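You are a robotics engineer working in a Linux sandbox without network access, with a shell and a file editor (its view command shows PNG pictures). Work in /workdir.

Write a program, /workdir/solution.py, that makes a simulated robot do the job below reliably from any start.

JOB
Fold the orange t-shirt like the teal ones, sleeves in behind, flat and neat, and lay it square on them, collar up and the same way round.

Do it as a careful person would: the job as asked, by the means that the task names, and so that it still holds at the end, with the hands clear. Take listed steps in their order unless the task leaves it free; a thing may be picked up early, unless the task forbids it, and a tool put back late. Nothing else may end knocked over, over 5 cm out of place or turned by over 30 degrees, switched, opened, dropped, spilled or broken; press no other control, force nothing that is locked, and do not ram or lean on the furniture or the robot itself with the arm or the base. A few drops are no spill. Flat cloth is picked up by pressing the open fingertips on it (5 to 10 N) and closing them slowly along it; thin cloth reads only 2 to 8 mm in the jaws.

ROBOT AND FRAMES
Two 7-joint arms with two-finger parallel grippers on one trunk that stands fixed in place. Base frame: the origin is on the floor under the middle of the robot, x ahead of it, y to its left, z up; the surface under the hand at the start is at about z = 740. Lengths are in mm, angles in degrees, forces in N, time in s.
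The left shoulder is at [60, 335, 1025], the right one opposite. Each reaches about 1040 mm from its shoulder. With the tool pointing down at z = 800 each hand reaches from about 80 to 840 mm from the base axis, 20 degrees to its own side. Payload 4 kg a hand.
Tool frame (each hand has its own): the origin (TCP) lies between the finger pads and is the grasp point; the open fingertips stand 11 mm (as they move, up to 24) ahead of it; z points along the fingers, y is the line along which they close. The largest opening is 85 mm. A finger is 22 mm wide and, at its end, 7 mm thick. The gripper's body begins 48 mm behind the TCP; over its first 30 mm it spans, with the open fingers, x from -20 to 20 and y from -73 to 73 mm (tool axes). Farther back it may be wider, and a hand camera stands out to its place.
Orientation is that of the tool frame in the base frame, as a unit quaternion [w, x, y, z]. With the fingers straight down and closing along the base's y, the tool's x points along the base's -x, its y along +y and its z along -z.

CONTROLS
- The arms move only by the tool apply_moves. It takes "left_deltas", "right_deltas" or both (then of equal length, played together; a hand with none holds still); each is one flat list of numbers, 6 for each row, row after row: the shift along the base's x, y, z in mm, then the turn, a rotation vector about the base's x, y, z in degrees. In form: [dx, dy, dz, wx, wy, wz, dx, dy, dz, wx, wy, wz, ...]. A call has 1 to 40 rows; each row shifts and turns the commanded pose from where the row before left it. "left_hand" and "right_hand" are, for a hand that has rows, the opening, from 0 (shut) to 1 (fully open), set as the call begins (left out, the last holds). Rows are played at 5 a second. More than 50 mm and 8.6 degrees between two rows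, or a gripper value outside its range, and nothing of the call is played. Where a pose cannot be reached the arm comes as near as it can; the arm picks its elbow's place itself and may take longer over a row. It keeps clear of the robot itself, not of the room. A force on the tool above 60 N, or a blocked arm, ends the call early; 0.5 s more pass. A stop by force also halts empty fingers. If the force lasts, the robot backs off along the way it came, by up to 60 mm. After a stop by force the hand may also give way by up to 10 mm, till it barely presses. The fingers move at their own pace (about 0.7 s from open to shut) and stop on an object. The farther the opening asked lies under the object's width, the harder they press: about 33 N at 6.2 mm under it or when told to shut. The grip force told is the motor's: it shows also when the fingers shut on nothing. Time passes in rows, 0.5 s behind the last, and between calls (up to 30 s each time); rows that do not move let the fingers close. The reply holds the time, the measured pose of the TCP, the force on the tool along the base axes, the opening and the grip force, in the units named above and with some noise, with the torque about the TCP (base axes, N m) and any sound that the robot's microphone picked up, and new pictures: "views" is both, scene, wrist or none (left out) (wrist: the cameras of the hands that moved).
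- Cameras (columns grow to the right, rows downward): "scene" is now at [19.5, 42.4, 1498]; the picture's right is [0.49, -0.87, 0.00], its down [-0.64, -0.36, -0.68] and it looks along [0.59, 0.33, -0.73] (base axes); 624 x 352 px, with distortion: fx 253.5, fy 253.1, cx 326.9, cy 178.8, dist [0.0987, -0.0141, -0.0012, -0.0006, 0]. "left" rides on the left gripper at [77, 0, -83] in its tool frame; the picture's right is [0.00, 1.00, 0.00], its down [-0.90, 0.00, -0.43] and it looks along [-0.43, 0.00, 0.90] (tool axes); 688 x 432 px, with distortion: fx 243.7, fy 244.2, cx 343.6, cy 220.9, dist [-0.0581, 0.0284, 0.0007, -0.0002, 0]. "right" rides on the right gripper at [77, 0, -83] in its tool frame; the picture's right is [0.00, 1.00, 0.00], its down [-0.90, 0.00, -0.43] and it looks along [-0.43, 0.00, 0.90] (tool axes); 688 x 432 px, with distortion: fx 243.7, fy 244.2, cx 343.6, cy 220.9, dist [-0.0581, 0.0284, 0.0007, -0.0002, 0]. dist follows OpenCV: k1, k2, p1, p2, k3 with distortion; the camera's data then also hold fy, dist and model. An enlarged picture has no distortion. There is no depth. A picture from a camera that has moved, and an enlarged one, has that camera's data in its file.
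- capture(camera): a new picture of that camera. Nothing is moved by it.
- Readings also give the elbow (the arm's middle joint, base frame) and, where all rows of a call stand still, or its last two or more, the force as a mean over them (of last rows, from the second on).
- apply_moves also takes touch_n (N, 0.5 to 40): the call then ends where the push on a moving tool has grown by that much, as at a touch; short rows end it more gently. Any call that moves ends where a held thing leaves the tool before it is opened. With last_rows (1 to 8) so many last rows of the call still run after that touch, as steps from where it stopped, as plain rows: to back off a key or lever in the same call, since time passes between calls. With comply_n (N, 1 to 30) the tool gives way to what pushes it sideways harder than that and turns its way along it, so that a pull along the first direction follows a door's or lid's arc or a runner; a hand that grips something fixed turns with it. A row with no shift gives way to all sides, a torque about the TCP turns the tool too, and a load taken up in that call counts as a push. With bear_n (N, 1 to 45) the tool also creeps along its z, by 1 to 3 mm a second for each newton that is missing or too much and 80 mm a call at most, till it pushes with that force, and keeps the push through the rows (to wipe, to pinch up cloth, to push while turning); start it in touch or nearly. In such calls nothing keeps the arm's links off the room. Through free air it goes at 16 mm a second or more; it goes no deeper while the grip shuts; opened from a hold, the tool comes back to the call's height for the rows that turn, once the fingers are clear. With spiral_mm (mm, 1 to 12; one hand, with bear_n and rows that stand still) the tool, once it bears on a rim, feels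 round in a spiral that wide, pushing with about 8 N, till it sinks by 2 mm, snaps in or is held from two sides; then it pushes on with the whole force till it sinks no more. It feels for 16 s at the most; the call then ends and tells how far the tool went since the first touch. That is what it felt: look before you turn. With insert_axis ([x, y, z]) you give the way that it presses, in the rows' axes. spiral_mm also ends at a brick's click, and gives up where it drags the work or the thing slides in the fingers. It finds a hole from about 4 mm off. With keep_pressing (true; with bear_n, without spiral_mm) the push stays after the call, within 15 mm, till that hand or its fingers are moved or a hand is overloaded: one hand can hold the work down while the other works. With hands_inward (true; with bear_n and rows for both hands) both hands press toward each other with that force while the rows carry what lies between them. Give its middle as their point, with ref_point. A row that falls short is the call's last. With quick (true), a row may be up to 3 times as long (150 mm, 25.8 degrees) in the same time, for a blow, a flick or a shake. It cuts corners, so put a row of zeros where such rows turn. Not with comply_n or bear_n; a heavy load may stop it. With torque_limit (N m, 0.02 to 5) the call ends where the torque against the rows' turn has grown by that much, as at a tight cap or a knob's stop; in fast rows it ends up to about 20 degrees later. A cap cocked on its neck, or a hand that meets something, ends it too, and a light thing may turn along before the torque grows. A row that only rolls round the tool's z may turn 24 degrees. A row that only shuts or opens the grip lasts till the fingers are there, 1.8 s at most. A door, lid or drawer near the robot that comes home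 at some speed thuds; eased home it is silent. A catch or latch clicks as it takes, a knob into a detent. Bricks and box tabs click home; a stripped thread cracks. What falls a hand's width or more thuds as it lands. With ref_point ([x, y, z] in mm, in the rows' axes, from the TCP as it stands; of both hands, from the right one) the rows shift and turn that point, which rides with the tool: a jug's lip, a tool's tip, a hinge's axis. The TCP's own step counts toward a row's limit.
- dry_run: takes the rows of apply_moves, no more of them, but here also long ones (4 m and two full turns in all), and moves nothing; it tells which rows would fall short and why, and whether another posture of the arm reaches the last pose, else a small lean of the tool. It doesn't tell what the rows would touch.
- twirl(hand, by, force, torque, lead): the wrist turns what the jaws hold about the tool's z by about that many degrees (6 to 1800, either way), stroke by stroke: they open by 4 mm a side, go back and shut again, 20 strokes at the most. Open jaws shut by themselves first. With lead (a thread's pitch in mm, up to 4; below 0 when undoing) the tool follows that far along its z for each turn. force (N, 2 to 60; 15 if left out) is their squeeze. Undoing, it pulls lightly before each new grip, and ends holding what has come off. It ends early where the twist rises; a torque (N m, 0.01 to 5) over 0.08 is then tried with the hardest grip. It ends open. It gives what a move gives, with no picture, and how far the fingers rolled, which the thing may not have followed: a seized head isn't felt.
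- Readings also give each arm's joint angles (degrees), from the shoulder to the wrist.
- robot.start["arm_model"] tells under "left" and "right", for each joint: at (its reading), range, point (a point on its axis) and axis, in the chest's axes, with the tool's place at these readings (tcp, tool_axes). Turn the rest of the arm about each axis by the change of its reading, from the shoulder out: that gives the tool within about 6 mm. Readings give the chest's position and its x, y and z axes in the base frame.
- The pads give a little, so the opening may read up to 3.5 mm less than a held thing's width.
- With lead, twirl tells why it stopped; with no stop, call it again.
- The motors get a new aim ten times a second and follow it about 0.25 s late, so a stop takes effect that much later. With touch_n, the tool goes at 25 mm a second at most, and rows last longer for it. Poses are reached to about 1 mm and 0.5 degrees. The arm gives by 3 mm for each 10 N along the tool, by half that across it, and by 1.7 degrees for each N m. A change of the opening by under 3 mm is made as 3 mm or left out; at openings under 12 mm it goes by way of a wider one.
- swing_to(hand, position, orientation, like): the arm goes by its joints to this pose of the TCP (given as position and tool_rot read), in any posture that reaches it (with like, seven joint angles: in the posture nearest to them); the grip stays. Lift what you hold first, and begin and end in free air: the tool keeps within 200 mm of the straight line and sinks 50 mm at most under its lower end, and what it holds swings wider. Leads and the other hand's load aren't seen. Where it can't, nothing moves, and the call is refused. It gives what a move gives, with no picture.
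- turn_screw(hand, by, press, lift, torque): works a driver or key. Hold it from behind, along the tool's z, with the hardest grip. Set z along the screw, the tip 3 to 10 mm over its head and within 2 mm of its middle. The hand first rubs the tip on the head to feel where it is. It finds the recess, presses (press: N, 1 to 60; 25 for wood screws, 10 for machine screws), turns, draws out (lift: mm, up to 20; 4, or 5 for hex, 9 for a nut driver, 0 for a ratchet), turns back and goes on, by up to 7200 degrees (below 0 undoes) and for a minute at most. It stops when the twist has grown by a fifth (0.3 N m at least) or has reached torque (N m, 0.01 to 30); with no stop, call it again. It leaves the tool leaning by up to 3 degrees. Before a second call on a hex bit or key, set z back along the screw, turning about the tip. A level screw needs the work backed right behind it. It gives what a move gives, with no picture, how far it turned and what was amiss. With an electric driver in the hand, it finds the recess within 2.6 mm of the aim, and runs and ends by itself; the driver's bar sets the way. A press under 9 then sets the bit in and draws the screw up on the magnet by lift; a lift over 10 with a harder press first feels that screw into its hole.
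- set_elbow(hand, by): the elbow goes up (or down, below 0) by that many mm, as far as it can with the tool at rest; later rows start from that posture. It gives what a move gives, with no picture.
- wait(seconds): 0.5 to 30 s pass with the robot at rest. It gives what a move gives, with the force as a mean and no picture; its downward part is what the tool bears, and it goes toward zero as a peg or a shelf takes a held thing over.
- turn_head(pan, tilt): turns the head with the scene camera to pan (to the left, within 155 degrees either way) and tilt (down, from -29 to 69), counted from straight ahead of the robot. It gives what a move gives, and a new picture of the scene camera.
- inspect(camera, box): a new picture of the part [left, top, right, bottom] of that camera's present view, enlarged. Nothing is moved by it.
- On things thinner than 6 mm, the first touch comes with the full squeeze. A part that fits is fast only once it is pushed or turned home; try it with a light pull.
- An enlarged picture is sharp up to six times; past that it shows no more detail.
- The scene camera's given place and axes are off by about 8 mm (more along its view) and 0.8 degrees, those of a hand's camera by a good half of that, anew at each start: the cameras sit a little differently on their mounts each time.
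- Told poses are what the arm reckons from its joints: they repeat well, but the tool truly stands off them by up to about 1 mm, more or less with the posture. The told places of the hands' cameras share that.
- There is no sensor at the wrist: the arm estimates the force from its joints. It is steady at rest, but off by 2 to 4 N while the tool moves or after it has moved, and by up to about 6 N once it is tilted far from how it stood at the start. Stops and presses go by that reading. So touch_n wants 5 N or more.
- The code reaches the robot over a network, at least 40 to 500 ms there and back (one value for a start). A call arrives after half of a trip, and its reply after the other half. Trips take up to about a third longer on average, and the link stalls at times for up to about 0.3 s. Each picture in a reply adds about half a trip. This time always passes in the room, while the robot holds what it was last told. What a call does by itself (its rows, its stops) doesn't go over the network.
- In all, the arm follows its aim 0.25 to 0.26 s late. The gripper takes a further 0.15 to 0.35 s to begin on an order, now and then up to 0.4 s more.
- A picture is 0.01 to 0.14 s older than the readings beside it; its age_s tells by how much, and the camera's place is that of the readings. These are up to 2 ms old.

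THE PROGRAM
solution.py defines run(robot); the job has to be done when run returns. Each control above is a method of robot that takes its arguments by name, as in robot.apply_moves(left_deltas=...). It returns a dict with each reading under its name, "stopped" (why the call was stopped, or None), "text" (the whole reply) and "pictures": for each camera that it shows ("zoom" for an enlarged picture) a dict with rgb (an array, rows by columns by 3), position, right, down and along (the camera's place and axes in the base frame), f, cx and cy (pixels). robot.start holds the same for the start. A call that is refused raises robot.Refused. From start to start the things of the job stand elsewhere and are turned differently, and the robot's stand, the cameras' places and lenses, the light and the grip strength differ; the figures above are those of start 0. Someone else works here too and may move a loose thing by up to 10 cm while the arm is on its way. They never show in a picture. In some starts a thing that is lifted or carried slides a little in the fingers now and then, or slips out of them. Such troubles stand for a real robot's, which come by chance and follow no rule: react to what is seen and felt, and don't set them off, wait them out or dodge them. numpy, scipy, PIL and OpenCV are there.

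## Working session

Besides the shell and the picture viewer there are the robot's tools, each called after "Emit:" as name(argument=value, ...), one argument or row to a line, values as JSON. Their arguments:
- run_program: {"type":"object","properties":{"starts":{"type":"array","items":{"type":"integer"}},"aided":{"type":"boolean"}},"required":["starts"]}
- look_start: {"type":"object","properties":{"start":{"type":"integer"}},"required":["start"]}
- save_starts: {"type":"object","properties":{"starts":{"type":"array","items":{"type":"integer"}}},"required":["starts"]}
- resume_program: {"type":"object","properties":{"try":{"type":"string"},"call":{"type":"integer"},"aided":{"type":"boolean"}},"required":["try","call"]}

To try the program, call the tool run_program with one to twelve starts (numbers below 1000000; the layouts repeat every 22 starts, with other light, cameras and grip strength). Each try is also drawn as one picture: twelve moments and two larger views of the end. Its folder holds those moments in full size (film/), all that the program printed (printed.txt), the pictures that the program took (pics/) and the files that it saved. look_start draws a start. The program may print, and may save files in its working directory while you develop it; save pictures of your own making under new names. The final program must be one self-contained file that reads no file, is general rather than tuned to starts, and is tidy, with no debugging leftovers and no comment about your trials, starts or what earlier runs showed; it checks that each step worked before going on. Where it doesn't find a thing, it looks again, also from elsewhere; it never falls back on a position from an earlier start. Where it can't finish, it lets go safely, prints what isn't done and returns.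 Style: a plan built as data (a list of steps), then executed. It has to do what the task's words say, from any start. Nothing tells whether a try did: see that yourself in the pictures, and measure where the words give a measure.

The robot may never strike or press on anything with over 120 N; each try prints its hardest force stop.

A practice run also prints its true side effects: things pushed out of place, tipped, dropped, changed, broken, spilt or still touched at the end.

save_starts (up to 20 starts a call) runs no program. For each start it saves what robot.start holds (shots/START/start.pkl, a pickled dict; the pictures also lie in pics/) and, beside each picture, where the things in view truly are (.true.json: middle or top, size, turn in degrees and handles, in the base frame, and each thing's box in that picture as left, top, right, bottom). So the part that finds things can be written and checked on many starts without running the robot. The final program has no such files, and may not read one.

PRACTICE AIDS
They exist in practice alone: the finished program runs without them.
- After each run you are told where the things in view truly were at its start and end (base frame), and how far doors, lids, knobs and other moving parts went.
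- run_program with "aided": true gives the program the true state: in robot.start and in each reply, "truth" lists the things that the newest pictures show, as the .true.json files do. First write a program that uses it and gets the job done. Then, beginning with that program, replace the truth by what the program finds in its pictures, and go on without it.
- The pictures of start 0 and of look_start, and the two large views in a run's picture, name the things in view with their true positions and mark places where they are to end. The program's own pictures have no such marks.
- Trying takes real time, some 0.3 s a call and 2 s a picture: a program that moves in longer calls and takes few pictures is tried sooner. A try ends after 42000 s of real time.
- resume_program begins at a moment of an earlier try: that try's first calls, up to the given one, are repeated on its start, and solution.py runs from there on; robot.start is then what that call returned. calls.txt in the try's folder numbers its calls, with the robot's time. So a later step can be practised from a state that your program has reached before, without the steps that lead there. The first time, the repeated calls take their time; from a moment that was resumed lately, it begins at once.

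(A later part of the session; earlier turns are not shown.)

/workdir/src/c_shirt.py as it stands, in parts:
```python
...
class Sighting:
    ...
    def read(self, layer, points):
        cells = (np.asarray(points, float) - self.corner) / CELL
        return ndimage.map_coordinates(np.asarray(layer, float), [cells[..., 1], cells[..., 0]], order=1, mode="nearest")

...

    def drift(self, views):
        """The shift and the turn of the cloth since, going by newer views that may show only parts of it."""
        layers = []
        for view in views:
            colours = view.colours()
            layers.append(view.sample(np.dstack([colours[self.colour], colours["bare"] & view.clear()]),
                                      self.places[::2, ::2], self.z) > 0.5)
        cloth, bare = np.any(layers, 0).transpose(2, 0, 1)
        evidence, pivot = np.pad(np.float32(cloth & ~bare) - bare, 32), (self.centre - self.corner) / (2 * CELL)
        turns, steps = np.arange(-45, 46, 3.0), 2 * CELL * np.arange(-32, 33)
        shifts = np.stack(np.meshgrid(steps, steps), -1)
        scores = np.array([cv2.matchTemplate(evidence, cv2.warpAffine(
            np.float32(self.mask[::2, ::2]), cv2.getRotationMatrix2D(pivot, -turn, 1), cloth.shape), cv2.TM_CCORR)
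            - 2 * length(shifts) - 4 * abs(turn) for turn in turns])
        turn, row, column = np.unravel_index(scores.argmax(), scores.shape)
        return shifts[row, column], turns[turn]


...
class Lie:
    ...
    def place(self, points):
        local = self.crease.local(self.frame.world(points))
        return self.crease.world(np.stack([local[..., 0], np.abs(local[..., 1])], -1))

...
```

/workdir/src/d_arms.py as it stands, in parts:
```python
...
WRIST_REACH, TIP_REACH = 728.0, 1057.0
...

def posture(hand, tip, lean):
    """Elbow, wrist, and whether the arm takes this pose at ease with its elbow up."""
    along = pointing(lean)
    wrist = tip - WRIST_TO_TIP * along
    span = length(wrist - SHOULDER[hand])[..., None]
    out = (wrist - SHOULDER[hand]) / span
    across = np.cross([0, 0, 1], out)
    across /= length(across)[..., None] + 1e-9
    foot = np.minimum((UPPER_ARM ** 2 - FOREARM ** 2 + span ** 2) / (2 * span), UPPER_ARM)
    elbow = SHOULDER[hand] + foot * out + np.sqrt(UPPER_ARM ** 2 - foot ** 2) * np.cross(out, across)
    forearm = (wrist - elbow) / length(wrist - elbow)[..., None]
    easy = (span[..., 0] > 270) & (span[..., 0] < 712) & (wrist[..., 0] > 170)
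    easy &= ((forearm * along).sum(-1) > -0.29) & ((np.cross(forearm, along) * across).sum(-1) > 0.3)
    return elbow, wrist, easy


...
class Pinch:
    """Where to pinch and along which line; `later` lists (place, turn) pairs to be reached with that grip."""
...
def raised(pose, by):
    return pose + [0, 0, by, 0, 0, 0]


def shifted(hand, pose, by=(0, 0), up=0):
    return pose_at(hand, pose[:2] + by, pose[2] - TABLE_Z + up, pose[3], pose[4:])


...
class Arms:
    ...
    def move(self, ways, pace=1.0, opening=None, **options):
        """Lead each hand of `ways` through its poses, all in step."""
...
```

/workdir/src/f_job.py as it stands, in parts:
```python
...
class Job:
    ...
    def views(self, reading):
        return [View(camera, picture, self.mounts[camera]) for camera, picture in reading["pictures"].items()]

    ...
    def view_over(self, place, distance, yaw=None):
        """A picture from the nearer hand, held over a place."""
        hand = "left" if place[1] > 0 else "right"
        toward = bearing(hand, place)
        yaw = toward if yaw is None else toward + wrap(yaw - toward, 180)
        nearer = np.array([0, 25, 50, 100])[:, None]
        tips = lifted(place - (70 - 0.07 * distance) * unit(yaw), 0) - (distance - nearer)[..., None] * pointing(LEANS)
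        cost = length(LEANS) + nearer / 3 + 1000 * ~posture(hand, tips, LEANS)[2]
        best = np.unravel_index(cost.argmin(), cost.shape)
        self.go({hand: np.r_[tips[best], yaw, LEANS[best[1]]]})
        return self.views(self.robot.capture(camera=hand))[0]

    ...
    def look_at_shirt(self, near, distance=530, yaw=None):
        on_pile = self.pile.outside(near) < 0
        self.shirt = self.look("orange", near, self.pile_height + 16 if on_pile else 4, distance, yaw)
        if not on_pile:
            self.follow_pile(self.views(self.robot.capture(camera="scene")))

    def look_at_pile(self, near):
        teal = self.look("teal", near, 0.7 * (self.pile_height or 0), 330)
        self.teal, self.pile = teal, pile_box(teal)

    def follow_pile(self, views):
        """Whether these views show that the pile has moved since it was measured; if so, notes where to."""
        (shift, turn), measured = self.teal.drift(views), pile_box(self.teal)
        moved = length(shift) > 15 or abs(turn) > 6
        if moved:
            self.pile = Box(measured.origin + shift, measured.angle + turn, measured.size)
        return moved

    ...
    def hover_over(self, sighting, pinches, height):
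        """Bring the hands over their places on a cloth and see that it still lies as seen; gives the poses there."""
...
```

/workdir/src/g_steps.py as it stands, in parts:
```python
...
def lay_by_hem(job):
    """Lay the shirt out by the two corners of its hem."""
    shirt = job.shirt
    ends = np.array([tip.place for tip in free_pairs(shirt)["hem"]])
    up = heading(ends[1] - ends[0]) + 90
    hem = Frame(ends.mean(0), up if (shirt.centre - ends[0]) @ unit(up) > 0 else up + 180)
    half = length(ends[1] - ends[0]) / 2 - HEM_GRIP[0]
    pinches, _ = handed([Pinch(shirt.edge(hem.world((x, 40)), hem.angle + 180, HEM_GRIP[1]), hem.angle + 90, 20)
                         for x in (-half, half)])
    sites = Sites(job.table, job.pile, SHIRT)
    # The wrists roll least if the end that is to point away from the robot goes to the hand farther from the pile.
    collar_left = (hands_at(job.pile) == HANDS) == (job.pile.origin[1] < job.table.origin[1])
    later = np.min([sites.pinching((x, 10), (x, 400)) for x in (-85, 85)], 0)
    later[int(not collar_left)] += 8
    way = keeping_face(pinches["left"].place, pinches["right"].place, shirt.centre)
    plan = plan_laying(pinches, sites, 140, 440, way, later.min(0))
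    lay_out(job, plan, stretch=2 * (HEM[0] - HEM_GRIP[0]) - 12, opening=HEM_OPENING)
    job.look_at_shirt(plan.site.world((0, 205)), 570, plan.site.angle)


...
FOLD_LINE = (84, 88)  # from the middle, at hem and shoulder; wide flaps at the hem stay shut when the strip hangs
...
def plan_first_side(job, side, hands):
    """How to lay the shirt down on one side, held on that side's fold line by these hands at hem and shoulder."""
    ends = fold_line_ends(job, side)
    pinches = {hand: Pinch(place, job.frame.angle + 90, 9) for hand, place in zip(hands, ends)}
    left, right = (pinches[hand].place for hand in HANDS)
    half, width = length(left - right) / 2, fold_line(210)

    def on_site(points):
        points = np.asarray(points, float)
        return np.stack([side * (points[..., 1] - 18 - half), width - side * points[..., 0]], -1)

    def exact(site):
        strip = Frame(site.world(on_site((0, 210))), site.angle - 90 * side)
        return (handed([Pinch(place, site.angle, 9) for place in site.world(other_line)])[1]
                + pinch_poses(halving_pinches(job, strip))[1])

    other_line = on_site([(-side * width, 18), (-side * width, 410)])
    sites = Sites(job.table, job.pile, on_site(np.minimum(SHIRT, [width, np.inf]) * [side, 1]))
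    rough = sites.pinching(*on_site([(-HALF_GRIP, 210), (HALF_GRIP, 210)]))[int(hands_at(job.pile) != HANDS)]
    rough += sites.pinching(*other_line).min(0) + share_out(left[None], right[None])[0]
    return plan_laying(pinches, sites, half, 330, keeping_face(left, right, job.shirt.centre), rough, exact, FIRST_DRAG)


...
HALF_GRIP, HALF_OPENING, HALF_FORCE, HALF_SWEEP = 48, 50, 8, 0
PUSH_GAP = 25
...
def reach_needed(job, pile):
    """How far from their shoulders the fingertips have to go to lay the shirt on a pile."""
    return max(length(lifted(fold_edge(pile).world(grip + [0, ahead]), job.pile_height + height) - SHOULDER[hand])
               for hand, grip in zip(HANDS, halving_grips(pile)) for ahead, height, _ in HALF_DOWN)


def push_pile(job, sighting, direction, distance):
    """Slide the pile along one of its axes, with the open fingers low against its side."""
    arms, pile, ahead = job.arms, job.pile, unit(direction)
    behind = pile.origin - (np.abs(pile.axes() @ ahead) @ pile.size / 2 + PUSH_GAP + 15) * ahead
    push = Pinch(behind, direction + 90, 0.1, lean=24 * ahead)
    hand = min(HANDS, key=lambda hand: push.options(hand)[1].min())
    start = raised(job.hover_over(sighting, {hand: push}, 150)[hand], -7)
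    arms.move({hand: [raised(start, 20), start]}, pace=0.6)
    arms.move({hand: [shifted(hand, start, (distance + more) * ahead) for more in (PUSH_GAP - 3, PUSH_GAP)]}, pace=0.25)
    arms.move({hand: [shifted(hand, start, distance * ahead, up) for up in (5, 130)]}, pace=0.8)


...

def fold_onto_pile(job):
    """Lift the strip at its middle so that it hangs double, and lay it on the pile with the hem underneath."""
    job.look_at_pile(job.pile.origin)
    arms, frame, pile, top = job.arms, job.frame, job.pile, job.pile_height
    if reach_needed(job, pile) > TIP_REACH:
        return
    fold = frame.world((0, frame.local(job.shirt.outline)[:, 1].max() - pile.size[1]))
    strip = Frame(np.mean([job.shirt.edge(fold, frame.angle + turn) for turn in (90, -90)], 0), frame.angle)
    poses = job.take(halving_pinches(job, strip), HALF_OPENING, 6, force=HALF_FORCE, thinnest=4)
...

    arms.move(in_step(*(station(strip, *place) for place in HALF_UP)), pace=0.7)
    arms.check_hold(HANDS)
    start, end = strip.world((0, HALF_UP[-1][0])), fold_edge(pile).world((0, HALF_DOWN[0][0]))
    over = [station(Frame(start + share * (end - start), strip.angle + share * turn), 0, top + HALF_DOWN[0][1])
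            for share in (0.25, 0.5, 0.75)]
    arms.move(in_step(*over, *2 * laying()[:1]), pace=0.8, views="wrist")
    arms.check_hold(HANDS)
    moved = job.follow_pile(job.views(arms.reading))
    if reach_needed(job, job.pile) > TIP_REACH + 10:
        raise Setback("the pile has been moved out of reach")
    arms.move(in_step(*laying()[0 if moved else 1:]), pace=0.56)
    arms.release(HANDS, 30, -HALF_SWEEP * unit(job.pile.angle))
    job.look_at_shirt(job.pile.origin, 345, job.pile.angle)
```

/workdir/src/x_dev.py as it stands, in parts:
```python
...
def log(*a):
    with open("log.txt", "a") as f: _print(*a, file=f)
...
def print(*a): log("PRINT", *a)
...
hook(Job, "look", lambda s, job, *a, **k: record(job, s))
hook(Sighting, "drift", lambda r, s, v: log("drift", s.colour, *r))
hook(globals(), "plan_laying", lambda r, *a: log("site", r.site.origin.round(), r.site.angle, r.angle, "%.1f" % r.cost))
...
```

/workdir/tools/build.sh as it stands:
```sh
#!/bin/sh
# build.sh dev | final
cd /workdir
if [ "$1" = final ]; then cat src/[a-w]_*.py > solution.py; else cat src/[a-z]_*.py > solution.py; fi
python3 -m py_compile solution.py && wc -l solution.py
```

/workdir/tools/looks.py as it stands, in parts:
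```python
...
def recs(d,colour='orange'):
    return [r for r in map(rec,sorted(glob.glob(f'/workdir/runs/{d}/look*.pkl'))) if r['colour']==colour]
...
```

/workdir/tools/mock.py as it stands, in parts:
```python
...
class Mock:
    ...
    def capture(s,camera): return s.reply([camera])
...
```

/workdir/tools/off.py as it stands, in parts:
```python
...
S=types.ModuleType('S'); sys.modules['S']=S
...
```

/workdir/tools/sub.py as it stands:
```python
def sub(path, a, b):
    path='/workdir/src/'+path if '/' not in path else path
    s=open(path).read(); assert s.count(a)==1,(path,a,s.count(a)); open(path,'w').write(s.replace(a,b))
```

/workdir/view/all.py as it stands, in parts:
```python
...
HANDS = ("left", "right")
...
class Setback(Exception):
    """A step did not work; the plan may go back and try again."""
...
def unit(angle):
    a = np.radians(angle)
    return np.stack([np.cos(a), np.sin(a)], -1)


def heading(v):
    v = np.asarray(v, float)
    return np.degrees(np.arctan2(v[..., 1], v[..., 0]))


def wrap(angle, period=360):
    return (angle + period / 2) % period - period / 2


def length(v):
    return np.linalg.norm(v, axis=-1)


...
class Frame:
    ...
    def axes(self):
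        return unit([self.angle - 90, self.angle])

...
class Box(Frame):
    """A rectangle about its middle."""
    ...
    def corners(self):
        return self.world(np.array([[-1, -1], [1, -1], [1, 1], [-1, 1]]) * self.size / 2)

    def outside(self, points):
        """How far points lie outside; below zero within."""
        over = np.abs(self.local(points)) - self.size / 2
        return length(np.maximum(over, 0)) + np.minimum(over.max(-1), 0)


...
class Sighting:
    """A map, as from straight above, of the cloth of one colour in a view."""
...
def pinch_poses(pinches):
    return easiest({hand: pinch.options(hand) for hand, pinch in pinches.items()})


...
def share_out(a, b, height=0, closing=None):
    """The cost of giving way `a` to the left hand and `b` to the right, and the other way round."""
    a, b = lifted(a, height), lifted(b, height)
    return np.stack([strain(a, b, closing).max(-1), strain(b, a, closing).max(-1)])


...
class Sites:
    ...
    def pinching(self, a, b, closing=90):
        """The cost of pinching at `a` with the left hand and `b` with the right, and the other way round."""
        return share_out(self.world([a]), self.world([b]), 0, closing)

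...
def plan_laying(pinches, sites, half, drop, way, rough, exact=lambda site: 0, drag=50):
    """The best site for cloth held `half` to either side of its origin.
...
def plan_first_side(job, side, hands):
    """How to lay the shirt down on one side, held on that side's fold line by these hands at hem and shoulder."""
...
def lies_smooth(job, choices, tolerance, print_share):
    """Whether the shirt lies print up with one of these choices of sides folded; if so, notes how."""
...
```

View /workdir/runs/018_start38/film.png

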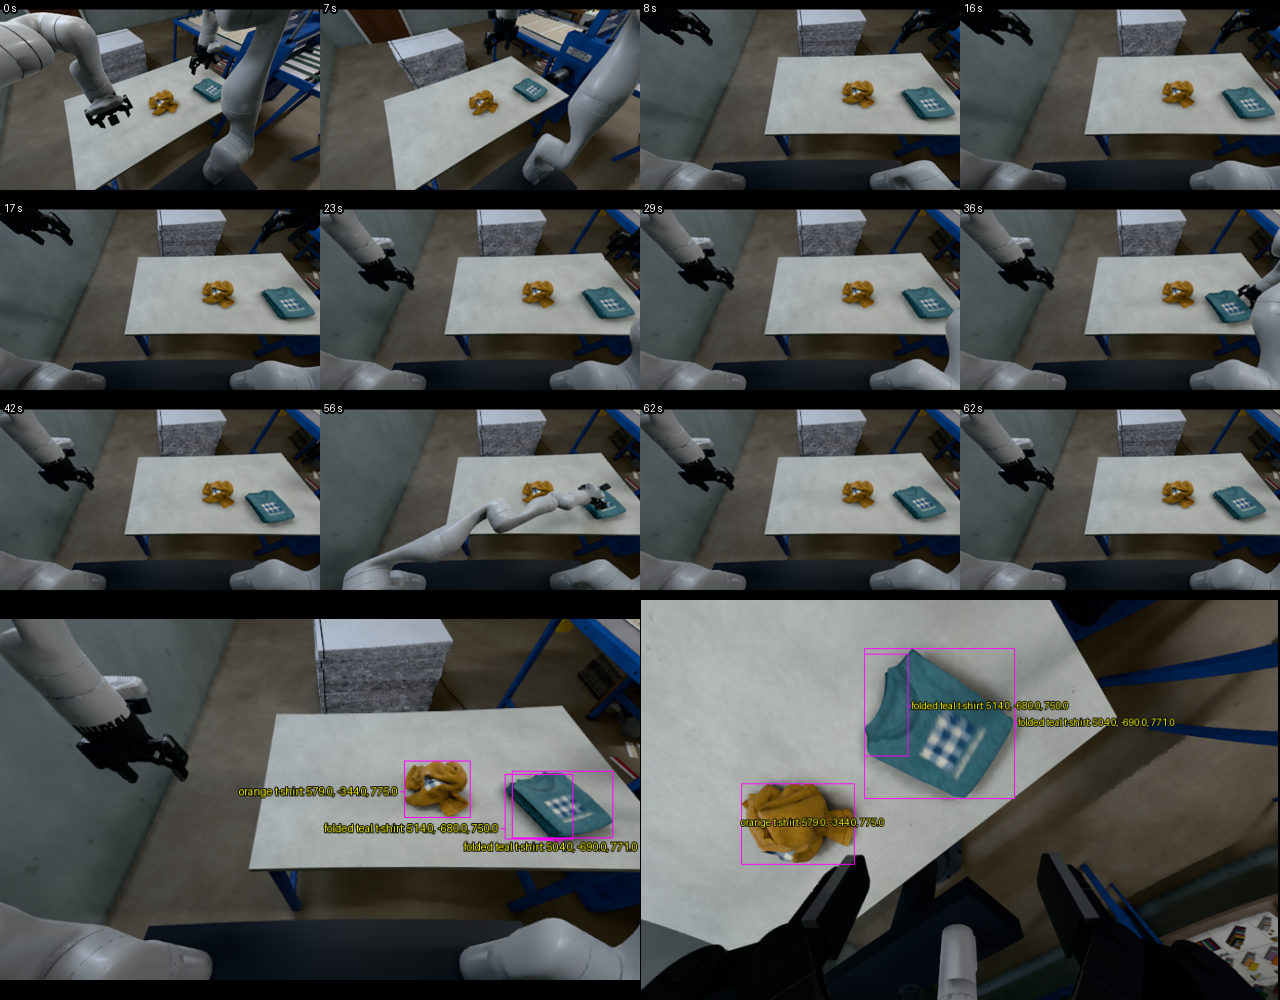

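```bash
cd /workdir && cat > /tmp/e3.py <<'E'
exec(open('tools/sub.py').read())
s=open('src/g_steps.py').read()
a,b=s.index('def push_pile'),s.index('def fold_onto_pile')
s=s[:a]+'''def push_pile(job, sighting, by):
    """Slide the pile over the table, with the nearer hand's open fingers low against its side."""
    arms, pile, hand = job.arms, job.pile, nearer_hand(job.pile.origin)
    square_on = heading(by) - wrap(heading(by) - pile.angle, 90)
    ahead = unit(square_on)
    behind = pile.origin - (np.abs(pile.axes() @ ahead) @ pile.size / 2 + PUSH_GAP + 15) * ahead
    start = raised(job.hover_over(sighting, {hand: Pinch(behind, square_on + 90, 0.1, lean=24 * ahead)}, 150)[hand], -7)
    arms.move({hand: [raised(start, 20), start]}, pace=0.6)
    arms.move({hand: [shifted(hand, start, PUSH_GAP * ahead + share * by) for share in (0, 1)]}, pace=0.25)
    arms.move({hand: [shifted(hand, start, by, up) for up in (5, 130)]}, pace=0.8)


def slide_pile_near(job):
    """Push the pile, by as little as will do, to where both hands can lay the shirt on it."""
    job.look_at_pile(job.pile.origin)
    pile = job.pile
    for distance, direction in itertools.product(range(10, 300, 10), unit(pile.angle + np.array([90, -90, 180, 0]))):
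        moved = replace(pile, origin=pile.origin + distance * direction)
        if reach_needed(job, moved) < TIP_REACH - 10 and job.table.outside(moved.corners()).max() < -10:
            push_pile(job, job.teal, distance * direction)
            job.look_at_pile(moved.origin)
            job.slid = job.slid + job.pile.origin - pile.origin
            return
    raise Setback("the pile cannot be brought within reach")


def slide_pile_back(job):
    pile, before = job.pile, job.shirt.centre
    push_pile(job, job.shirt, -job.slid)
    job.pile = replace(pile, origin=pile.origin - job.slid)
    job.look_at_shirt(job.pile.origin, 345, pile.angle)
    job.pile = replace(pile, origin=pile.origin + job.shirt.centre - before)
    job.slid = job.slid + job.shirt.centre - before


'''+s[b:]
open('src/g_steps.py','w').write(s)
sub('f_job.py','''        hand = "left" if place[1] > 0 else "right"
''','''        hand = nearer_hand(place)
''')
sub('d_arms.py','''def posture(hand, tip, lean):''','''def nearer_hand(place):
    return "left" if place[1] > 0 else "right"


def posture(hand, tip, lean):''')
sub('c_shirt.py','''    def drift(self, views):
        """The shift and the turn of the cloth since, going by newer views that may show only parts of it."""''','''    def drift(self, views, least_shown=0):
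        """The shift and the turn of the cloth since, going by newer views; none if they show too little of it."""''')
sub('c_shirt.py','''        turn, row, column = np.unravel_index''','''        if scores.max() <= least_shown * self.mask[::2, ::2].sum():
            return np.zeros(2), 0
        turn, row, column = np.unravel_index''')
sub('f_job.py','self.follow_pile(self.views(self.robot.capture(camera="scene")))','self.follow_pile(self.views(self.robot.capture(camera="scene")), 0.75)')
sub('f_job.py','def follow_pile(self, views):','def follow_pile(self, views, least_shown):')
sub('f_job.py','self.teal.drift(views), pile_box','self.teal.drift(views, least_shown), pile_box')
sub('g_steps.py','job.follow_pile(job.views(arms.reading))','job.follow_pile(job.views(arms.reading), 0.15)')
sub('x_dev.py','lambda r, s, v: log("drift"','lambda r, s, *v: log("drift"')
sub('g_steps.py','''    plan = plan_laying(pinches, sites, 140, 440, way, later.min(0))''','''    plan = plan_laying(pinches, sites, 140, 440, way, later.min(0))''')
E
python3 /tmp/e3.py && cat > src/y_exp.py <<'E'
P.update(cap=300)
VARIANTS = {k: {} for k in range(22)}
VARIANTS[7] = dict(FOLD_LINE=(84, 88), HALF_GRIP=54)
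VARIANTS[8] = dict(FOLD_LINE=(89, 89), HALF_GRIP=48)
VARIANTS[10] = dict(FOLD_LINE=(80, 86), HALF_GRIP=42)
VARIANTS[12] = dict(FOLD_LINE=(84, 88), HALF_GRIP=42)
VARIANTS[14] = dict(FOLD_LINE=(89, 83), HALF_GRIP=48)
VARIANTS[17] = dict(FOLD_LINE=(89, 89), HALF_GRIP=54)
E
sh tools/build.sh && (python3 tools/mock.py 0 11 9 > /tmp/m1.txt 2>&1 & python3 tools/mock.py 20 15 7 > /tmp/m2.txt 2>&1; wait; cat /tmp/m1.txt /tmp/m2.txt | cut -c1-250; for k in 0 11 20 9 15; do echo "-- $k"; grep -E "^(==|site|pinch cost)|mv1 bear_n" /tmp/mock/$k/log.txt | awk '/^#/{print $6,$11;next}{printf "%s | ",$0}'; done)
```

```text
1662 solution.py
start 0 t 145.8 real 16 open hem first second onto_pile
start 11 t 145.0 real 34 open hem first second onto_pile
start 9 t 143.4 real 47 open hem first second onto_pile
start 20 t 143.6 real 17 open hem first second onto_pile
start 15 t 141.4 real 42 open hem first second onto_pile
start 7 t 142.0 real 61 open hem first second onto_pile
-- 0
== find_pile | == find_shirt | == open_out | site [350. 300.] 0.0 90.0 8.0 | == lay_by_hem | site [797. 252.] 165.0 75.0 8.7 | == fold_first_side | site [747. 356.] -165.0 105.0 70.5 | site [544. 359.] -60.0 30.0 69.9 | site [336. 240.] 0.0 90.0 1058.0 | site [661. 122.] 120.0 30.0 1112.6 | == fold_second_side | == fold_onto_pile | -- 11
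== find_pile | == find_shirt | == open_out | site [ 275. -390.] 0.0 90.0 12.2 | == lay_by_hem | site [ 707. -360.] -180.0 90.0 24.6 | == fold_first_side | site [ 643. -456.] 165.0 75.0 1084.3 | site [ 422. -537.] 60.0 150.0 1127.0 | site [ 411. -420.] 0.0 90.0 39.7 | site [ 592. -272.] -120.0 150.0 133.5 | == fold_second_side | == fold_onto_pile | -- 20
== find_pile | == find_shirt | == open_out | site [ 275. -300.] 0.0 90.0 10.8 | == lay_by_hem | site [ 747. -222.] -165.0 105.0 11.2 | == fold_first_side | site [ 643. -335.] 165.0 75.0 1012.5 | site [ 261. -239.] 0.0 90.0 1108.5 | site [ 313. -242.] -15.0 75.0 10.4 | site [ 617. -152.] -120.0 150.0 118.1 | == fold_second_side | == fold_onto_pile | -- 9
== find_pile | == find_shirt | == open_out | site [425.  90.] 0.0 90.0 4.5 | == lay_by_hem | site [794. -34.] 135.0 45.0 3.1 | == fold_first_side | site [725.  88.] -135.0 135.0 124.9 | site [442.  34.] -15.0 75.0 6.2 | site [507. -42.] 30.0 120.0 1098.4 | site [726. -57.] 135.0 45.0 1012.5 | == fold_second_side | == fold_onto_pile | -- 15
== find_pile | == find_shirt | == open_out | site [330. 250.] -15.0 75.0 2.8 | == lay_by_hem | site [722. 132.] 165.0 75.0 0.5 | == fold_first_side | site [647. 207.] -165.0 105.0 57.5 | site [408. 261.] -45.0 45.0 7.3 | site [317. 145.] 15.0 105.0 84.7 | site [651.  93.] 135.0 45.0 63.8 | == fold_second_side | == fold_onto_pile | 
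```

```bash
cd /workdir && grep -E "^site" runs/017_start0/log.txt; sed -n '/== fold_first_side/,$p' /tmp/mock/0/log.txt | grep '^#' | sed 's/F\[0,0,0\] //g; s/ j3=0 e-*0//g' | cut -c1-150 | awk 'NR<=26'; sed -n '/== fold_first_side/,/== fold_onto/p' runs/017_start0/log.txt | grep -E 'mv(1[0-9]|[6-9])' | cut -c1-190
```

```text
site [430. 370.] -15.0 75.0 9.5
site [797. 252.] 165.0 75.0 9.8
site [692. 330.] -165.0 105.0 60.4
site [517. 353.] -60.0 30.0 86.9
site [393. 277.] 15.0 105.0 1051.0
site [625.  90.] 120.0 30.0 1095.3
#55 [14s t=75.4] mv16 l:[397,270,125,-3,0,0] w85 r:[781,172,125,189,36,8] w85 
#56 [14s t=76.6] mv2 l:[397,270,70,-3,0,0] w85 r:[781,172,76,189,36,8] w85 
#57 [14s t=78.0] mv3 l:[397,270,3,-3,0,0] w38 r:[781,172,9,189,36,6] w38 
#58 [14s t=79.2] mv2 l:[397,270,1,-3,0,0] w38 r:[781,172,7,189,36,6] w38 
#59 [14s t=80.2] mv1 l:[397,270,1,-3,0,0] w4.5 r:[781,172,7,189,36,6] w4.5 
#60 [14s t=83.4] mv12 l:[493,308,345,-71,0,0] w4.5 r:[547,-91,345,121,0,0] w4.5 
#61 [14s t=86.6] mv12 l:[928,96,353,-139,48,-8] w4.5 r:[580,-106,345,53,0,0] w4.5 
#62 [14s t=90.2] mv14 l:[718,459,7,-139,0,0] w4.5 r:[370,258,7,53,0,6] w4.5 
#63 [14s t=91.2] mv1 l:[718,459,7,-139,0,0] w26 r:[370,258,7,53,0,6] w26 
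#64 [14s t=92.4] mv2 l:[718,459,85,-139,0,0] w26 r:[370,255,85,53,0,6] w26 
#65 [14s t=95.6] mv12 l:[569,263,429,-60,4,0] w85 r:[380,-350,300,-3,0,0] w85 
#66 [14s t=96.6] mv1 l:[569,263,429,-60,4,0] w85 r:[380,-350,300,-3,0,0] w85 
#70 [15s t=99.6] mv11 l:[802,321,125,30,12,4] w85 r:[458,127,125,30,0,0] w85 
#71 [15s t=100.8] mv2 l:[802,321,72,30,8,4] w85 r:[458,127,70,30,0,0] w85 
#72 [15s t=102.2] mv3 l:[802,321,5,30,7,4] w38 r:[458,127,3,30,0,0] w38 
#73 [15s t=103.4] mv2 l:[802,321,3,30,7,4] w38 r:[458,127,1,30,0,0] w38 
#74 [15s t=104.4] mv1 l:[802,321,3,30,7,4] w4.5 r:[458,127,1,30,0,0] w4.5 
#75 [15s t=107.0] mv9 l:[733,446,190,30,7,4] w4.5 r:[386,244,181,30,0,6] w4.5 
#76 [15s t=109.6] mv9 l:[804,323,9,30,7,4] w4.5 r:[455,125,7,30,0,0] w4.5 
#77 [15s t=110.6] mv1 l:[804,323,9,30,7,4] w26 r:[455,125,7,30,0,0] w26 
#78 [15s t=111.8] mv2 l:[801,321,87,30,8,4] w26 r:[455,125,85,30,0,0] w26 
#79 [15s t=115.0] mv12 l:[566,333,330,-60,0,0] w85 r:[380,-350,300,-3,0,0] w85 
#80 [15s t=116.0] mv1 l:[566,333,330,-60,0,0] w85 r:[380,-350,300,-3,0,0] w85 
#84 [15s t=118.2] mv7 l:[380,350,300,3,0,0] w85 r:[594,-95,330,24,0,0] w85 
#85 [15s t=119.2] mv1 l:[380,350,300,3,0,0] w85 r:[594,-95,330,24,0,0] w85 
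#88 [16s t=121.6] mv8 l:[509,413,125,-65,12,-25] w85 r:[661,166,125,104,-8,40] w85 
#54 [1656s t=130.1] mv12 l:[776,186,125,-15,20,-11] F[0,0,0] w85.1 j3=-15 e-43 r:[407,276,126,-21,-4,20] F[-3,2,1] w84.8 j3=-19 e-52 
#64 [2244s t=153.3] mv11 l:[578,382,338,48,-1,0] F[0,0,-1] w3.6 j3=4 e4 r:[332,81,339,42,0,0] F[0,0,-1] w3.6 j3=-29 e-58 
#65 [2299s t=156.0] mv9 l:[275,418,344,104,0,0] F[0,-1,1] w3.6 j3=12 e-21 r:[374,44,345,98,0,0] F[-2,0,-2] w3.6 j3=-41 e-80 
#66 [2370s t=159.7] mv13 l:[642,518,8,103,0,0] F[-2,-2,3] w3.6 j3=10 e27 r:[742,142,11,97,16,16] F[-3,3,-1] w3.6 j3=-33 e-58 
#69 [2439s t=166.9] mv11 l:[508,280,429,15,0,0] F[-1,0,-1] w85.1 j3=-22 e-35 r:[382,-350,300,-3,0,0] F[-1,0,-2] w85.1 j3=14 e3 
#73 [2451s t=173.5] mv10 l:[522,490,126,104,0,0] F[-1,0,0] w85.1 j3=27 e67 r:[606,114,126,104,0,8] F[-2,0,-2] w85.1 j3=-4 e-11 
#79 [2722s t=189.2] mv9 l:[646,525,128,104,0,0] F[-2,-1,-1] w3.6 j3=4 e4 r:[746,146,141,104,24,12] F[-1,2,-3] w4.0 j3=1 e-3 
#80 [2797s t=191.8] mv8 l:[522,495,8,104,0,0] F[-1,-1,3] w3.6 j3=2 e3 r:[606,112,8,104,0,0] F[-1,1,-1] w4.0 j3=-2 e-7 
#83 [2882s t=198.6] mv11 l:[590,308,329,14,0,0] F[-1,0,2] w85.1 j3=-25 e-50 r:[382,-348,300,-3,0,0] F[-1,0,0] w85.1 j3=39 e8 
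```

```bash
cd /workdir && cat > tools/costs.py <<'E'
"""cost parts of the first-side plans on recorded looks"""
exec(open('/workdir/tools/looks.py').read().split("if __name__")[0])
def job_of(r):
    j=types.SimpleNamespace(table=Box(np.array(r['table'][0]),r['table'][1],np.array(r['table'][2])),pile=Box(np.array(r['pile'][0]),r['pile'][1],np.array(r['pile'][2])),pile_height=43)
    j.shirt=Sighting(r['zview'],'orange',r['near'],r['z'],j.table); return j
if __name__=='__main__':
  for d in sys.argv[1:]:
    r=[r for r in recs(d) if r['step']=='lay_by_hem'][0]; j=job_of(r); lies_smooth(j,[()],40,0.3); print(d,j.frame)
    for side in (-1,1):
      for hands in (HANDS,HANDS[::-1]):
        keep={}; pl=S.plan_laying
        def spy(*a): keep['a']=a; return pl(*a)
        S.plan_laying=spy; p=plan_first_side(j,side,hands); S.plan_laying=pl
        if p.cost>500: continue
        pinches,sites,half,drop,way,rough,exact,drag=keep['a']; k=np.argmin(length(sites.origin-p.site.origin)+abs(sites.angle-p.site.angle))
        po,c=pinch_poses(p.pinches); e=exact(p.site)
        print(' ',side,hands[0],p.site.origin.round(),p.site.angle,'total %.1f tight %.1f rough %.1f pinch %.1f exact %.1f track %.1f'%(p.cost,sites.cost[k],rough[k],c,e,p.cost-sites.cost[k]-rough[k]-c-e),[v[3:].round() for v in po.values()])
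E
python3 tools/costs.py 017_start0 017_start11 017_start9 017_start16
```

```text
017_start0 Frame(origin=array([817.3, 251.6]), angle=164.8028563738252)
  -1 left [746. 361.] -165.0 total 66.1 tight 0.0 rough 50.1 pinch 4.0 exact 8.7 track 3.2 [array([-15.,  23.,  -6.]), array([-21.,  -7.,   3.])]
  -1 right [540. 326.] -60.0 total 91.0 tight 0.2 rough 4.6 pinch 44.1 exact 7.1 track 35.0 [array([ 9., 40.,  6.]), array([-3.,  0., -0.])]
017_start11 Frame(origin=array([ 724. , -364.6]), angle=-179.63686690922736)
  1 left [ 411. -414.] 0.0 total 40.2 tight 0.0 rough 14.9 pinch 8.9 exact 13.9 track 2.4 [array([-18.,  38., -12.]), array([ 0., -8., -0.])]
  1 right [ 598. -275.] -120.0 total 137.1 tight 0.0 rough 62.7 pinch 1.0 exact 27.2 track 46.1 [array([  0., -16.,  -0.]), array([0., 8., 0.])]
017_start9 Frame(origin=array([813.3, -42.8]), angle=135.44484573346233)
  -1 left [723.  90.] -135.0 total 123.6 tight 0.0 rough 87.6 pinch 30.1 exact 3.7 track 2.3 [array([-69.,  15., -37.]), array([-57., -20.,  30.])]
  -1 right [441.  31.] -15.0 total 6.3 tight 0.1 rough 1.5 pinch 1.1 exact 2.5 track 1.2 [array([135.,   6.,  -6.]), array([-45.,   0.,  -0.])]
017_start16 Frame(origin=array([ 817.3, -147.9]), angle=164.9427952088493)
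  -1 left [749.   4.] -180.0 total 52.7 tight 0.1 rough 22.5 pinch 5.9 exact 24.2 track 0.0 [array([-27.,  36., -18.]), array([-15.,   4.,  -1.])]
  -1 right [ 361. -154.] 0.0 total 8.7 tight 0.0 rough 6.7 pinch 0.7 exact 0.6 track 0.7 [array([-15.,   4.,  -1.]), array([-15.,   0.,  -0.])]
  1 left [336.  10.] 0.0 total 57.0 tight 0.2 rough 41.6 pinch 4.9 exact 10.0 track 0.3 [array([-21.,  30., -11.]), array([-9., 16., -3.])]
  1 right [ 749. -190.] -180.0 total 6.5 tight 0.0 rough 3.8 pinch 1.7 exact 0.5 track 0.4 [array([-15.,  23.,  -6.]), array([-15.,   0.,  -0.])]
```

```bash
cd /workdir && python3 - <<'E'
exec(open('tools/sub.py').read())
sub('g_steps.py','''    rough += sites.pinching(*other_line).min(0) + share_out''','''    rough = 20 * np.log1p(rough / 20) + sites.pinching(*other_line).min(0) + share_out''')
E
python3 tools/costs.py 017_start0 017_start11 && sh tools/build.sh
```

```text
017_start0 Frame(origin=array([817.3, 251.6]), angle=164.8028563738252)
  -1 left [746. 361.] -165.0 total 65.8 tight 0.0 rough 49.8 pinch 4.0 exact 8.7 track 3.2 [array([-15.,  23.,  -6.]), array([-21.,  -7.,   3.])]
  -1 right [540. 356.] -60.0 total 94.0 tight 0.0 rough 6.3 pinch 46.7 exact 7.8 track 33.2 [array([ 9., 40.,  6.]), array([-3.,  0., -0.])]
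017_start11 Frame(origin=array([ 724. , -364.6]), angle=-179.63686690922736)
  1 left [ 411. -414.] 0.0 total 38.8 tight 0.0 rough 13.5 pinch 8.9 exact 13.9 track 2.4 [array([-18.,  38., -12.]), array([ 0., -8., -0.])]
  1 right [ 598. -275.] -120.0 total 136.4 tight 0.0 rough 62.0 pinch 1.0 exact 27.2 track 46.1 [array([  0., -16.,  -0.]), array([0., 8., 0.])]
1662 solution.py
```

```bash
cd /workdir && python3 - <<'E'
exec(open('tools/sub.py').read())
sub('g_steps.py','''    rough = 20 * np.log1p(rough / 20) + sites.pinching(*other_line).min(0) + share_out(left[None], right[None])[0]''','''    rough += sites.pinching(*other_line).min(0) + 0.6 * share_out(left[None], right[None])[0]''')
E
python3 tools/costs.py 017_start0 && sh tools/build.sh && python3 tools/mock.py 0 && grep site /tmp/mock/0/log.txt
```

```text
017_start0 Frame(origin=array([817.3, 251.6]), angle=164.8028563738252)
  -1 left [746. 361.] -165.0 total 47.6 tight 0.0 rough 31.7 pinch 4.0 exact 8.7 track 3.2 [array([-15.,  23.,  -6.]), array([-21.,  -7.,   3.])]
  -1 right [540. 326.] -60.0 total 90.1 tight 0.2 rough 3.7 pinch 44.1 exact 7.1 track 35.0 [array([ 9., 40.,  6.]), array([-3.,  0., -0.])]
1662 solution.py
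start 0 t 144.8 real 14 open hem first second onto_pile
site [350. 300.] 0.0 90.0 8.0
site [797. 252.] 165.0 75.0 8.7
site [747. 356.] -165.0 105.0 50.3
site [544. 359.] -60.0 30.0 69.0
site [336. 240.] 0.0 90.0 1041.2
site [661. 122.] 120.0 30.0 1086.2
```

Emit:
run_program(
  starts=[29,30,32,34,36,37,39,40,47,60,33,42],
  aided=true,
)

```text
start 29: the program ran to its end; ended at 303 s after 133 calls; force stops 0; side effects: none; picture: runs/019_start29/film.png
truly, at the start (base frame, mm): orange t-shirt middle [515.0, -30.0, 775.0], its own corners (two of the hem, then the upper outer ends) [[503.0, -74.0, 743.0], [524.0, -39.0, 741.0], [599.0, -14.0, 741.0], [412.0, -10.0, 741.0]], the middle of its top edge [521.0, 25.0, 746.0], 20% lying open; folded teal t-shirt middle [573.0, -489.0, 771.0], turned -87.0 degrees; folded teal t-shirt middle [584.0, -483.0, 750.0], turned -90.0 degrees
truly, at the end (base frame, mm): orange t-shirt middle [400.0, -5.0, 756.0], its own corners (two of the hem, then the upper outer ends) [[324.0, -199.0, 742.0], [445.0, -199.0, 749.0], [405.0, 91.0, 746.0], [395.0, -1.0, 741.0]], the middle of its top edge [402.0, 176.0, 742.0], 35% lying open
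t 302.0 real 3993 open open hem first second onto_pile shake Halt('time cap')

start 30: the program ran to its end; ended at 231 s after 108 calls; force stops 0; side effects: none; picture: runs/019_start30/film.png
truly, at the start (base frame, mm): orange t-shirt middle [599.0, -27.0, 775.0], its own corners (two of the hem, then the upper outer ends) [[617.0, -69.0, 743.0], [611.0, -28.0, 741.0], [653.0, 38.0, 741.0], [506.0, -77.0, 741.0]], the middle of its top edge [569.0, 19.0, 746.0], 21% lying open; folded teal t-shirt middle [568.0, -392.0, 771.0], turned -60.0 degrees; folded teal t-shirt middle [574.0, -387.0, 750.0], turned -63.0 degrees
truly, at the end (base frame, mm): orange t-shirt middle [561.0, -393.0, 798.0], its own corners (two of the hem, then the upper outer ends) [[593.0, -325.0, 793.0], [669.0, -406.0, 786.0], [602.0, -363.0, 801.0], [593.0, -385.0, 787.0]], the middle of its top edge [658.0, -340.0, 783.0], 28% lying open; folded teal t-shirt middle [568.0, -392.0, 771.0], turned -60.0 degrees
t 230.8 real 3033 open hem first second onto_pile

start 32: the program ran to its end; ended at 264 s after 108 calls; force stops 0; side effects: none; picture: runs/019_start32/film.png
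truly, at the start (base frame, mm): orange t-shirt middle [537.0, -62.0, 775.0], its own corners (two of the hem, then the upper outer ends) [[523.0, -106.0, 743.0], [546.0, -71.0, 741.0], [621.0, -50.0, 741.0], [435.0, -37.0, 741.0]], the middle of its top edge [546.0, -7.0, 746.0], 20% lying open; folded teal t-shirt middle [457.0, -376.0, 771.0], turned -81.0 degrees; folded teal t-shirt middle [468.0, -364.0, 750.0], turned -83.0 degrees
truly, at the end (base frame, mm): orange t-shirt middle [444.0, -383.0, 799.0], its own corners (two of the hem, then the upper outer ends) [[513.0, -334.0, 788.0], [520.0, -392.0, 790.0], [504.0, -354.0, 795.0], [470.0, -374.0, 790.0]], the middle of its top edge [560.0, -379.0, 783.0], 27% lying open; folded teal t-shirt middle [457.0, -376.0, 771.0], turned -81.0 degrees
t 264.1 real 3661 open hem first second onto_pile

start 34: the program ran to its end; ended at 258 s after 106 calls; force stops 0; side effects: none; picture: runs/019_start34/film.png
truly, at the start (base frame, mm): orange t-shirt middle [521.0, -33.0, 775.0], its own corners (two of the hem, then the upper outer ends) [[520.0, -80.0, 743.0], [533.0, -40.0, 741.0], [599.0, 2.0, 741.0], [417.0, -39.0, 741.0]], the middle of its top edge [514.0, 21.0, 746.0], 20% lying open; folded teal t-shirt middle [504.0, -421.0, 771.0], turned -83.0 degrees; folded teal t-shirt middle [516.0, -411.0, 750.0], turned -85.0 degrees
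truly, at the end (base frame, mm): orange t-shirt middle [493.0, -420.0, 799.0], its own corners (two of the hem, then the upper outer ends) [[572.0, -391.0, 789.0], [585.0, -445.0, 789.0], [546.0, -402.0, 806.0], [537.0, -432.0, 799.0]], the middle of its top edge [602.0, -411.0, 783.0], 26% lying open; folded teal t-shirt middle [504.0, -421.0, 771.0], turned -83.0 degrees
t 258.0 real 3515 open hem first second onto_pile

start 36: the program ran to its end; ended at 228 s after 108 calls; force stops 0; side effects: none; picture: runs/019_start36/film.png
truly, at the start (base frame, mm): orange t-shirt middle [424.0, -190.0, 775.0], its own corners (two of the hem, then the upper outer ends) [[441.0, -233.0, 743.0], [437.0, -192.0, 741.0], [483.0, -128.0, 741.0], [330.0, -234.0, 741.0]], the middle of its top edge [397.0, -142.0, 746.0], 21% lying open; folded teal t-shirt middle [398.0, -553.0, 771.0], turned -80.0 degrees; folded teal t-shirt middle [409.0, -541.0, 750.0], turned -83.0 degrees
truly, at the end (base frame, mm): orange t-shirt middle [394.0, -554.0, 798.0], its own corners (two of the hem, then the upper outer ends) [[470.0, -498.0, 787.0], [482.0, -587.0, 787.0], [437.0, -522.0, 802.0], [424.0, -554.0, 792.0]], the middle of its top edge [490.0, -541.0, 783.0], 26% lying open
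t 227.5 real 2935 open hem first second onto_pile

start 37: the program ran to its end; ended at 265 s after 106 calls; force stops 0; side effects: none; picture: runs/019_start37/film.png
truly, at the start (base frame, mm): orange t-shirt middle [451.0, 9.0, 775.0], its own corners (two of the hem, then the upper outer ends) [[443.0, -37.0, 743.0], [461.0, 1.0, 741.0], [532.0, 33.0, 741.0], [346.0, 18.0, 741.0]], the middle of its top edge [451.0, 64.0, 746.0], 20% lying open; folded teal t-shirt middle [521.0, -217.0, 771.0], turned -84.0 degrees; folded teal t-shirt middle [533.0, -209.0, 750.0], turned -87.0 degrees
truly, at the end (base frame, mm): orange t-shirt middle [511.0, -217.0, 797.0], its own corners (two of the hem, then the upper outer ends) [[589.0, -182.0, 788.0], [594.0, -256.0, 790.0], [576.0, -200.0, 803.0], [556.0, -228.0, 790.0]], the middle of its top edge [626.0, -214.0, 783.0], 29% lying open
t 264.5 real 3547 open hem first second onto_pile

start 39: the program ran to its end; ended at 220 s after 106 calls; force stops 0; side effects: none; picture: runs/019_start39/film.png
truly, at the start (base frame, mm): orange t-shirt middle [474.0, -55.0, 775.0], its own corners (two of the hem, then the upper outer ends) [[488.0, -99.0, 743.0], [487.0, -58.0, 741.0], [536.0, 4.0, 741.0], [377.0, -94.0, 741.0]], the middle of its top edge [450.0, -6.0, 746.0], 20% lying open; folded teal t-shirt middle [397.0, -464.0, 771.0], turned -83.0 degrees
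truly, at the end (base frame, mm): orange t-shirt middle [388.0, -463.0, 797.0], its own corners (two of the hem, then the upper outer ends) [[469.0, -422.0, 790.0], [474.0, -490.0, 786.0], [436.0, -422.0, 811.0], [424.0, -491.0, 790.0]], the middle of its top edge [493.0, -453.0, 787.0], 26% lying open; folded teal t-shirt middle [397.0, -464.0, 771.0], turned -83.0 degrees
t 220.2 real 3133 open hem first second onto_pile

start 40: the program ran to its end; ended at 344 s after 154 calls; force stops 0; side effects: none; picture: runs/019_start40/film.png
truly, at the start (base frame, mm): orange t-shirt middle [628.0, -129.0, 775.0], its own corners (two of the hem, then the upper outer ends) [[636.0, -174.0, 743.0], [640.0, -133.0, 741.0], [697.0, -78.0, 741.0], [527.0, -155.0, 741.0]], the middle of its top edge [610.0, -77.0, 746.0], 21% lying open; folded teal t-shirt middle [546.0, -364.0, 771.0], turned -108.0 degrees; folded teal t-shirt middle [556.0, -362.0, 750.0], turned -110.0 degrees
truly, at the end (base frame, mm): orange t-shirt middle [654.0, 107.0, 745.0], its own corners (two of the hem, then the upper outer ends) [[900.0, 53.0, 752.0], [715.0, -150.0, 748.0], [430.0, 8.0, 747.0], [691.0, 263.0, 749.0]], the middle of its top edge [516.0, 248.0, 742.0], 87% lying open; folded teal t-shirt middle [546.0, -364.0, 771.0], turned -108.0 degrees; folded teal t-shirt middle [556.0, -362.0, 750.0], turned -110.0 degrees
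t 343.4 real 4404 open hem first second onto_pile shake open hem Halt('time cap')

start 47: the program ran to its end; ended at 324 s after 144 calls; force stops 0; side effects: none; picture: runs/019_start47/film.png
truly, at the start (base frame, mm): orange t-shirt middle [561.0, -367.0, 775.0], its own corners (two of the hem, then the upper outer ends) [[572.0, -412.0, 743.0], [574.0, -370.0, 741.0], [627.0, -313.0, 741.0], [461.0, -399.0, 741.0]], the middle of its top edge [540.0, -315.0, 746.0], 20% lying open; folded teal t-shirt middle [614.0, -637.0, 771.0], turned -67.0 degrees; folded teal t-shirt middle [621.0, -630.0, 750.0], turned -70.0 degrees
truly, at the end (base frame, mm): orange t-shirt middle [570.0, -72.0, 757.0], its own corners (two of the hem, then the upper outer ends) [[610.0, -206.0, 741.0], [537.0, -313.0, 753.0], [620.0, -67.0, 741.0], [550.0, -36.0, 742.0]], the middle of its top edge [585.0, 113.0, 742.0], 31% lying open
t 322.6 real 3938 open hem first second slide_pile_near onto_pile slide_pile_back shake Halt('time cap')

start 60: the program ran to its end; ended at 272 s after 132 calls; force stops 0; side effects: none; picture: runs/019_start60/film.png
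truly, at the start (base frame, mm): orange t-shirt middle [579.0, -344.0, 775.0], its own corners (two of the hem, then the upper outer ends) [[582.0, -390.0, 743.0], [591.0, -349.0, 741.0], [652.0, -301.0, 741.0], [475.0, -360.0, 741.0]], the middle of its top edge [566.0, -290.0, 746.0], 21% lying open; folded teal t-shirt middle [500.0, -735.0, 771.0], turned -82.0 degrees; folded teal t-shirt middle [511.0, -725.0, 750.0], turned -84.0 degrees
truly, at the end (base frame, mm): orange t-shirt middle [493.0, -735.0, 798.0], its own corners (two of the hem, then the upper outer ends) [[573.0, -670.0, 791.0], [582.0, -787.0, 786.0], [544.0, -705.0, 798.0], [522.0, -736.0, 786.0]], the middle of its top edge [591.0, -726.0, 783.0], 27% lying open
t 271.8 real 3136 open hem first second slide_pile_near onto_pile slide_pile_back

start 33: the program ran to its end; ended at 319 s after 141 calls; force stops 0; side effects: none; picture: runs/019_start33/film.png
truly, at the start (base frame, mm): orange t-shirt middle [665.0, -389.0, 775.0], its own corners (two of the hem, then the upper outer ends) [[662.0, -343.0, 743.0], [653.0, -384.0, 741.0], [591.0, -432.0, 741.0], [769.0, -374.0, 741.0]], the middle of its top edge [677.0, -443.0, 746.0], 21% lying open; folded teal t-shirt middle [569.0, -14.0, 771.0], turned 114.0 degrees; folded teal t-shirt middle [561.0, -20.0, 750.0], turned 111.0 degrees
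truly, at the end (base frame, mm): orange t-shirt middle [514.0, -497.0, 747.0], its own corners (two of the hem, then the upper outer ends) [[290.0, -603.0, 745.0], [540.0, -727.0, 751.0], [682.0, -463.0, 741.0], [372.0, -380.0, 741.0]], the middle of its top edge [586.0, -315.0, 742.0], 80% lying open
t 318.8 real 4057 open open hem first second open hem Halt('time cap')

start 42: the program ran to its end; ended at 265 s after 110 calls; force stops 0; side effects: none; picture: runs/019_start42/film.png
truly, at the start (base frame, mm): orange t-shirt middle [662.0, -381.0, 775.0], its own corners (two of the hem, then the upper outer ends) [[654.0, -336.0, 743.0], [650.0, -377.0, 741.0], [592.0, -431.0, 741.0], [764.0, -356.0, 741.0]], the middle of its top edge [679.0, -433.0, 746.0], 20% lying open; folded teal t-shirt middle [608.0, 85.0, 771.0], turned 88.0 degrees; folded teal t-shirt middle [598.0, 84.0, 750.0], turned 85.0 degrees
truly, at the end (base frame, mm): orange t-shirt middle [613.0, 85.0, 797.0], its own corners (two of the hem, then the upper outer ends) [[508.0, 21.0, 789.0], [528.0, 142.0, 788.0], [575.0, 72.0, 788.0], [570.0, 127.0, 805.0]], the middle of its top edge [507.0, 78.0, 783.0], 27% lying open
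t 264.5 real 3276 open hem first second onto_pile
```

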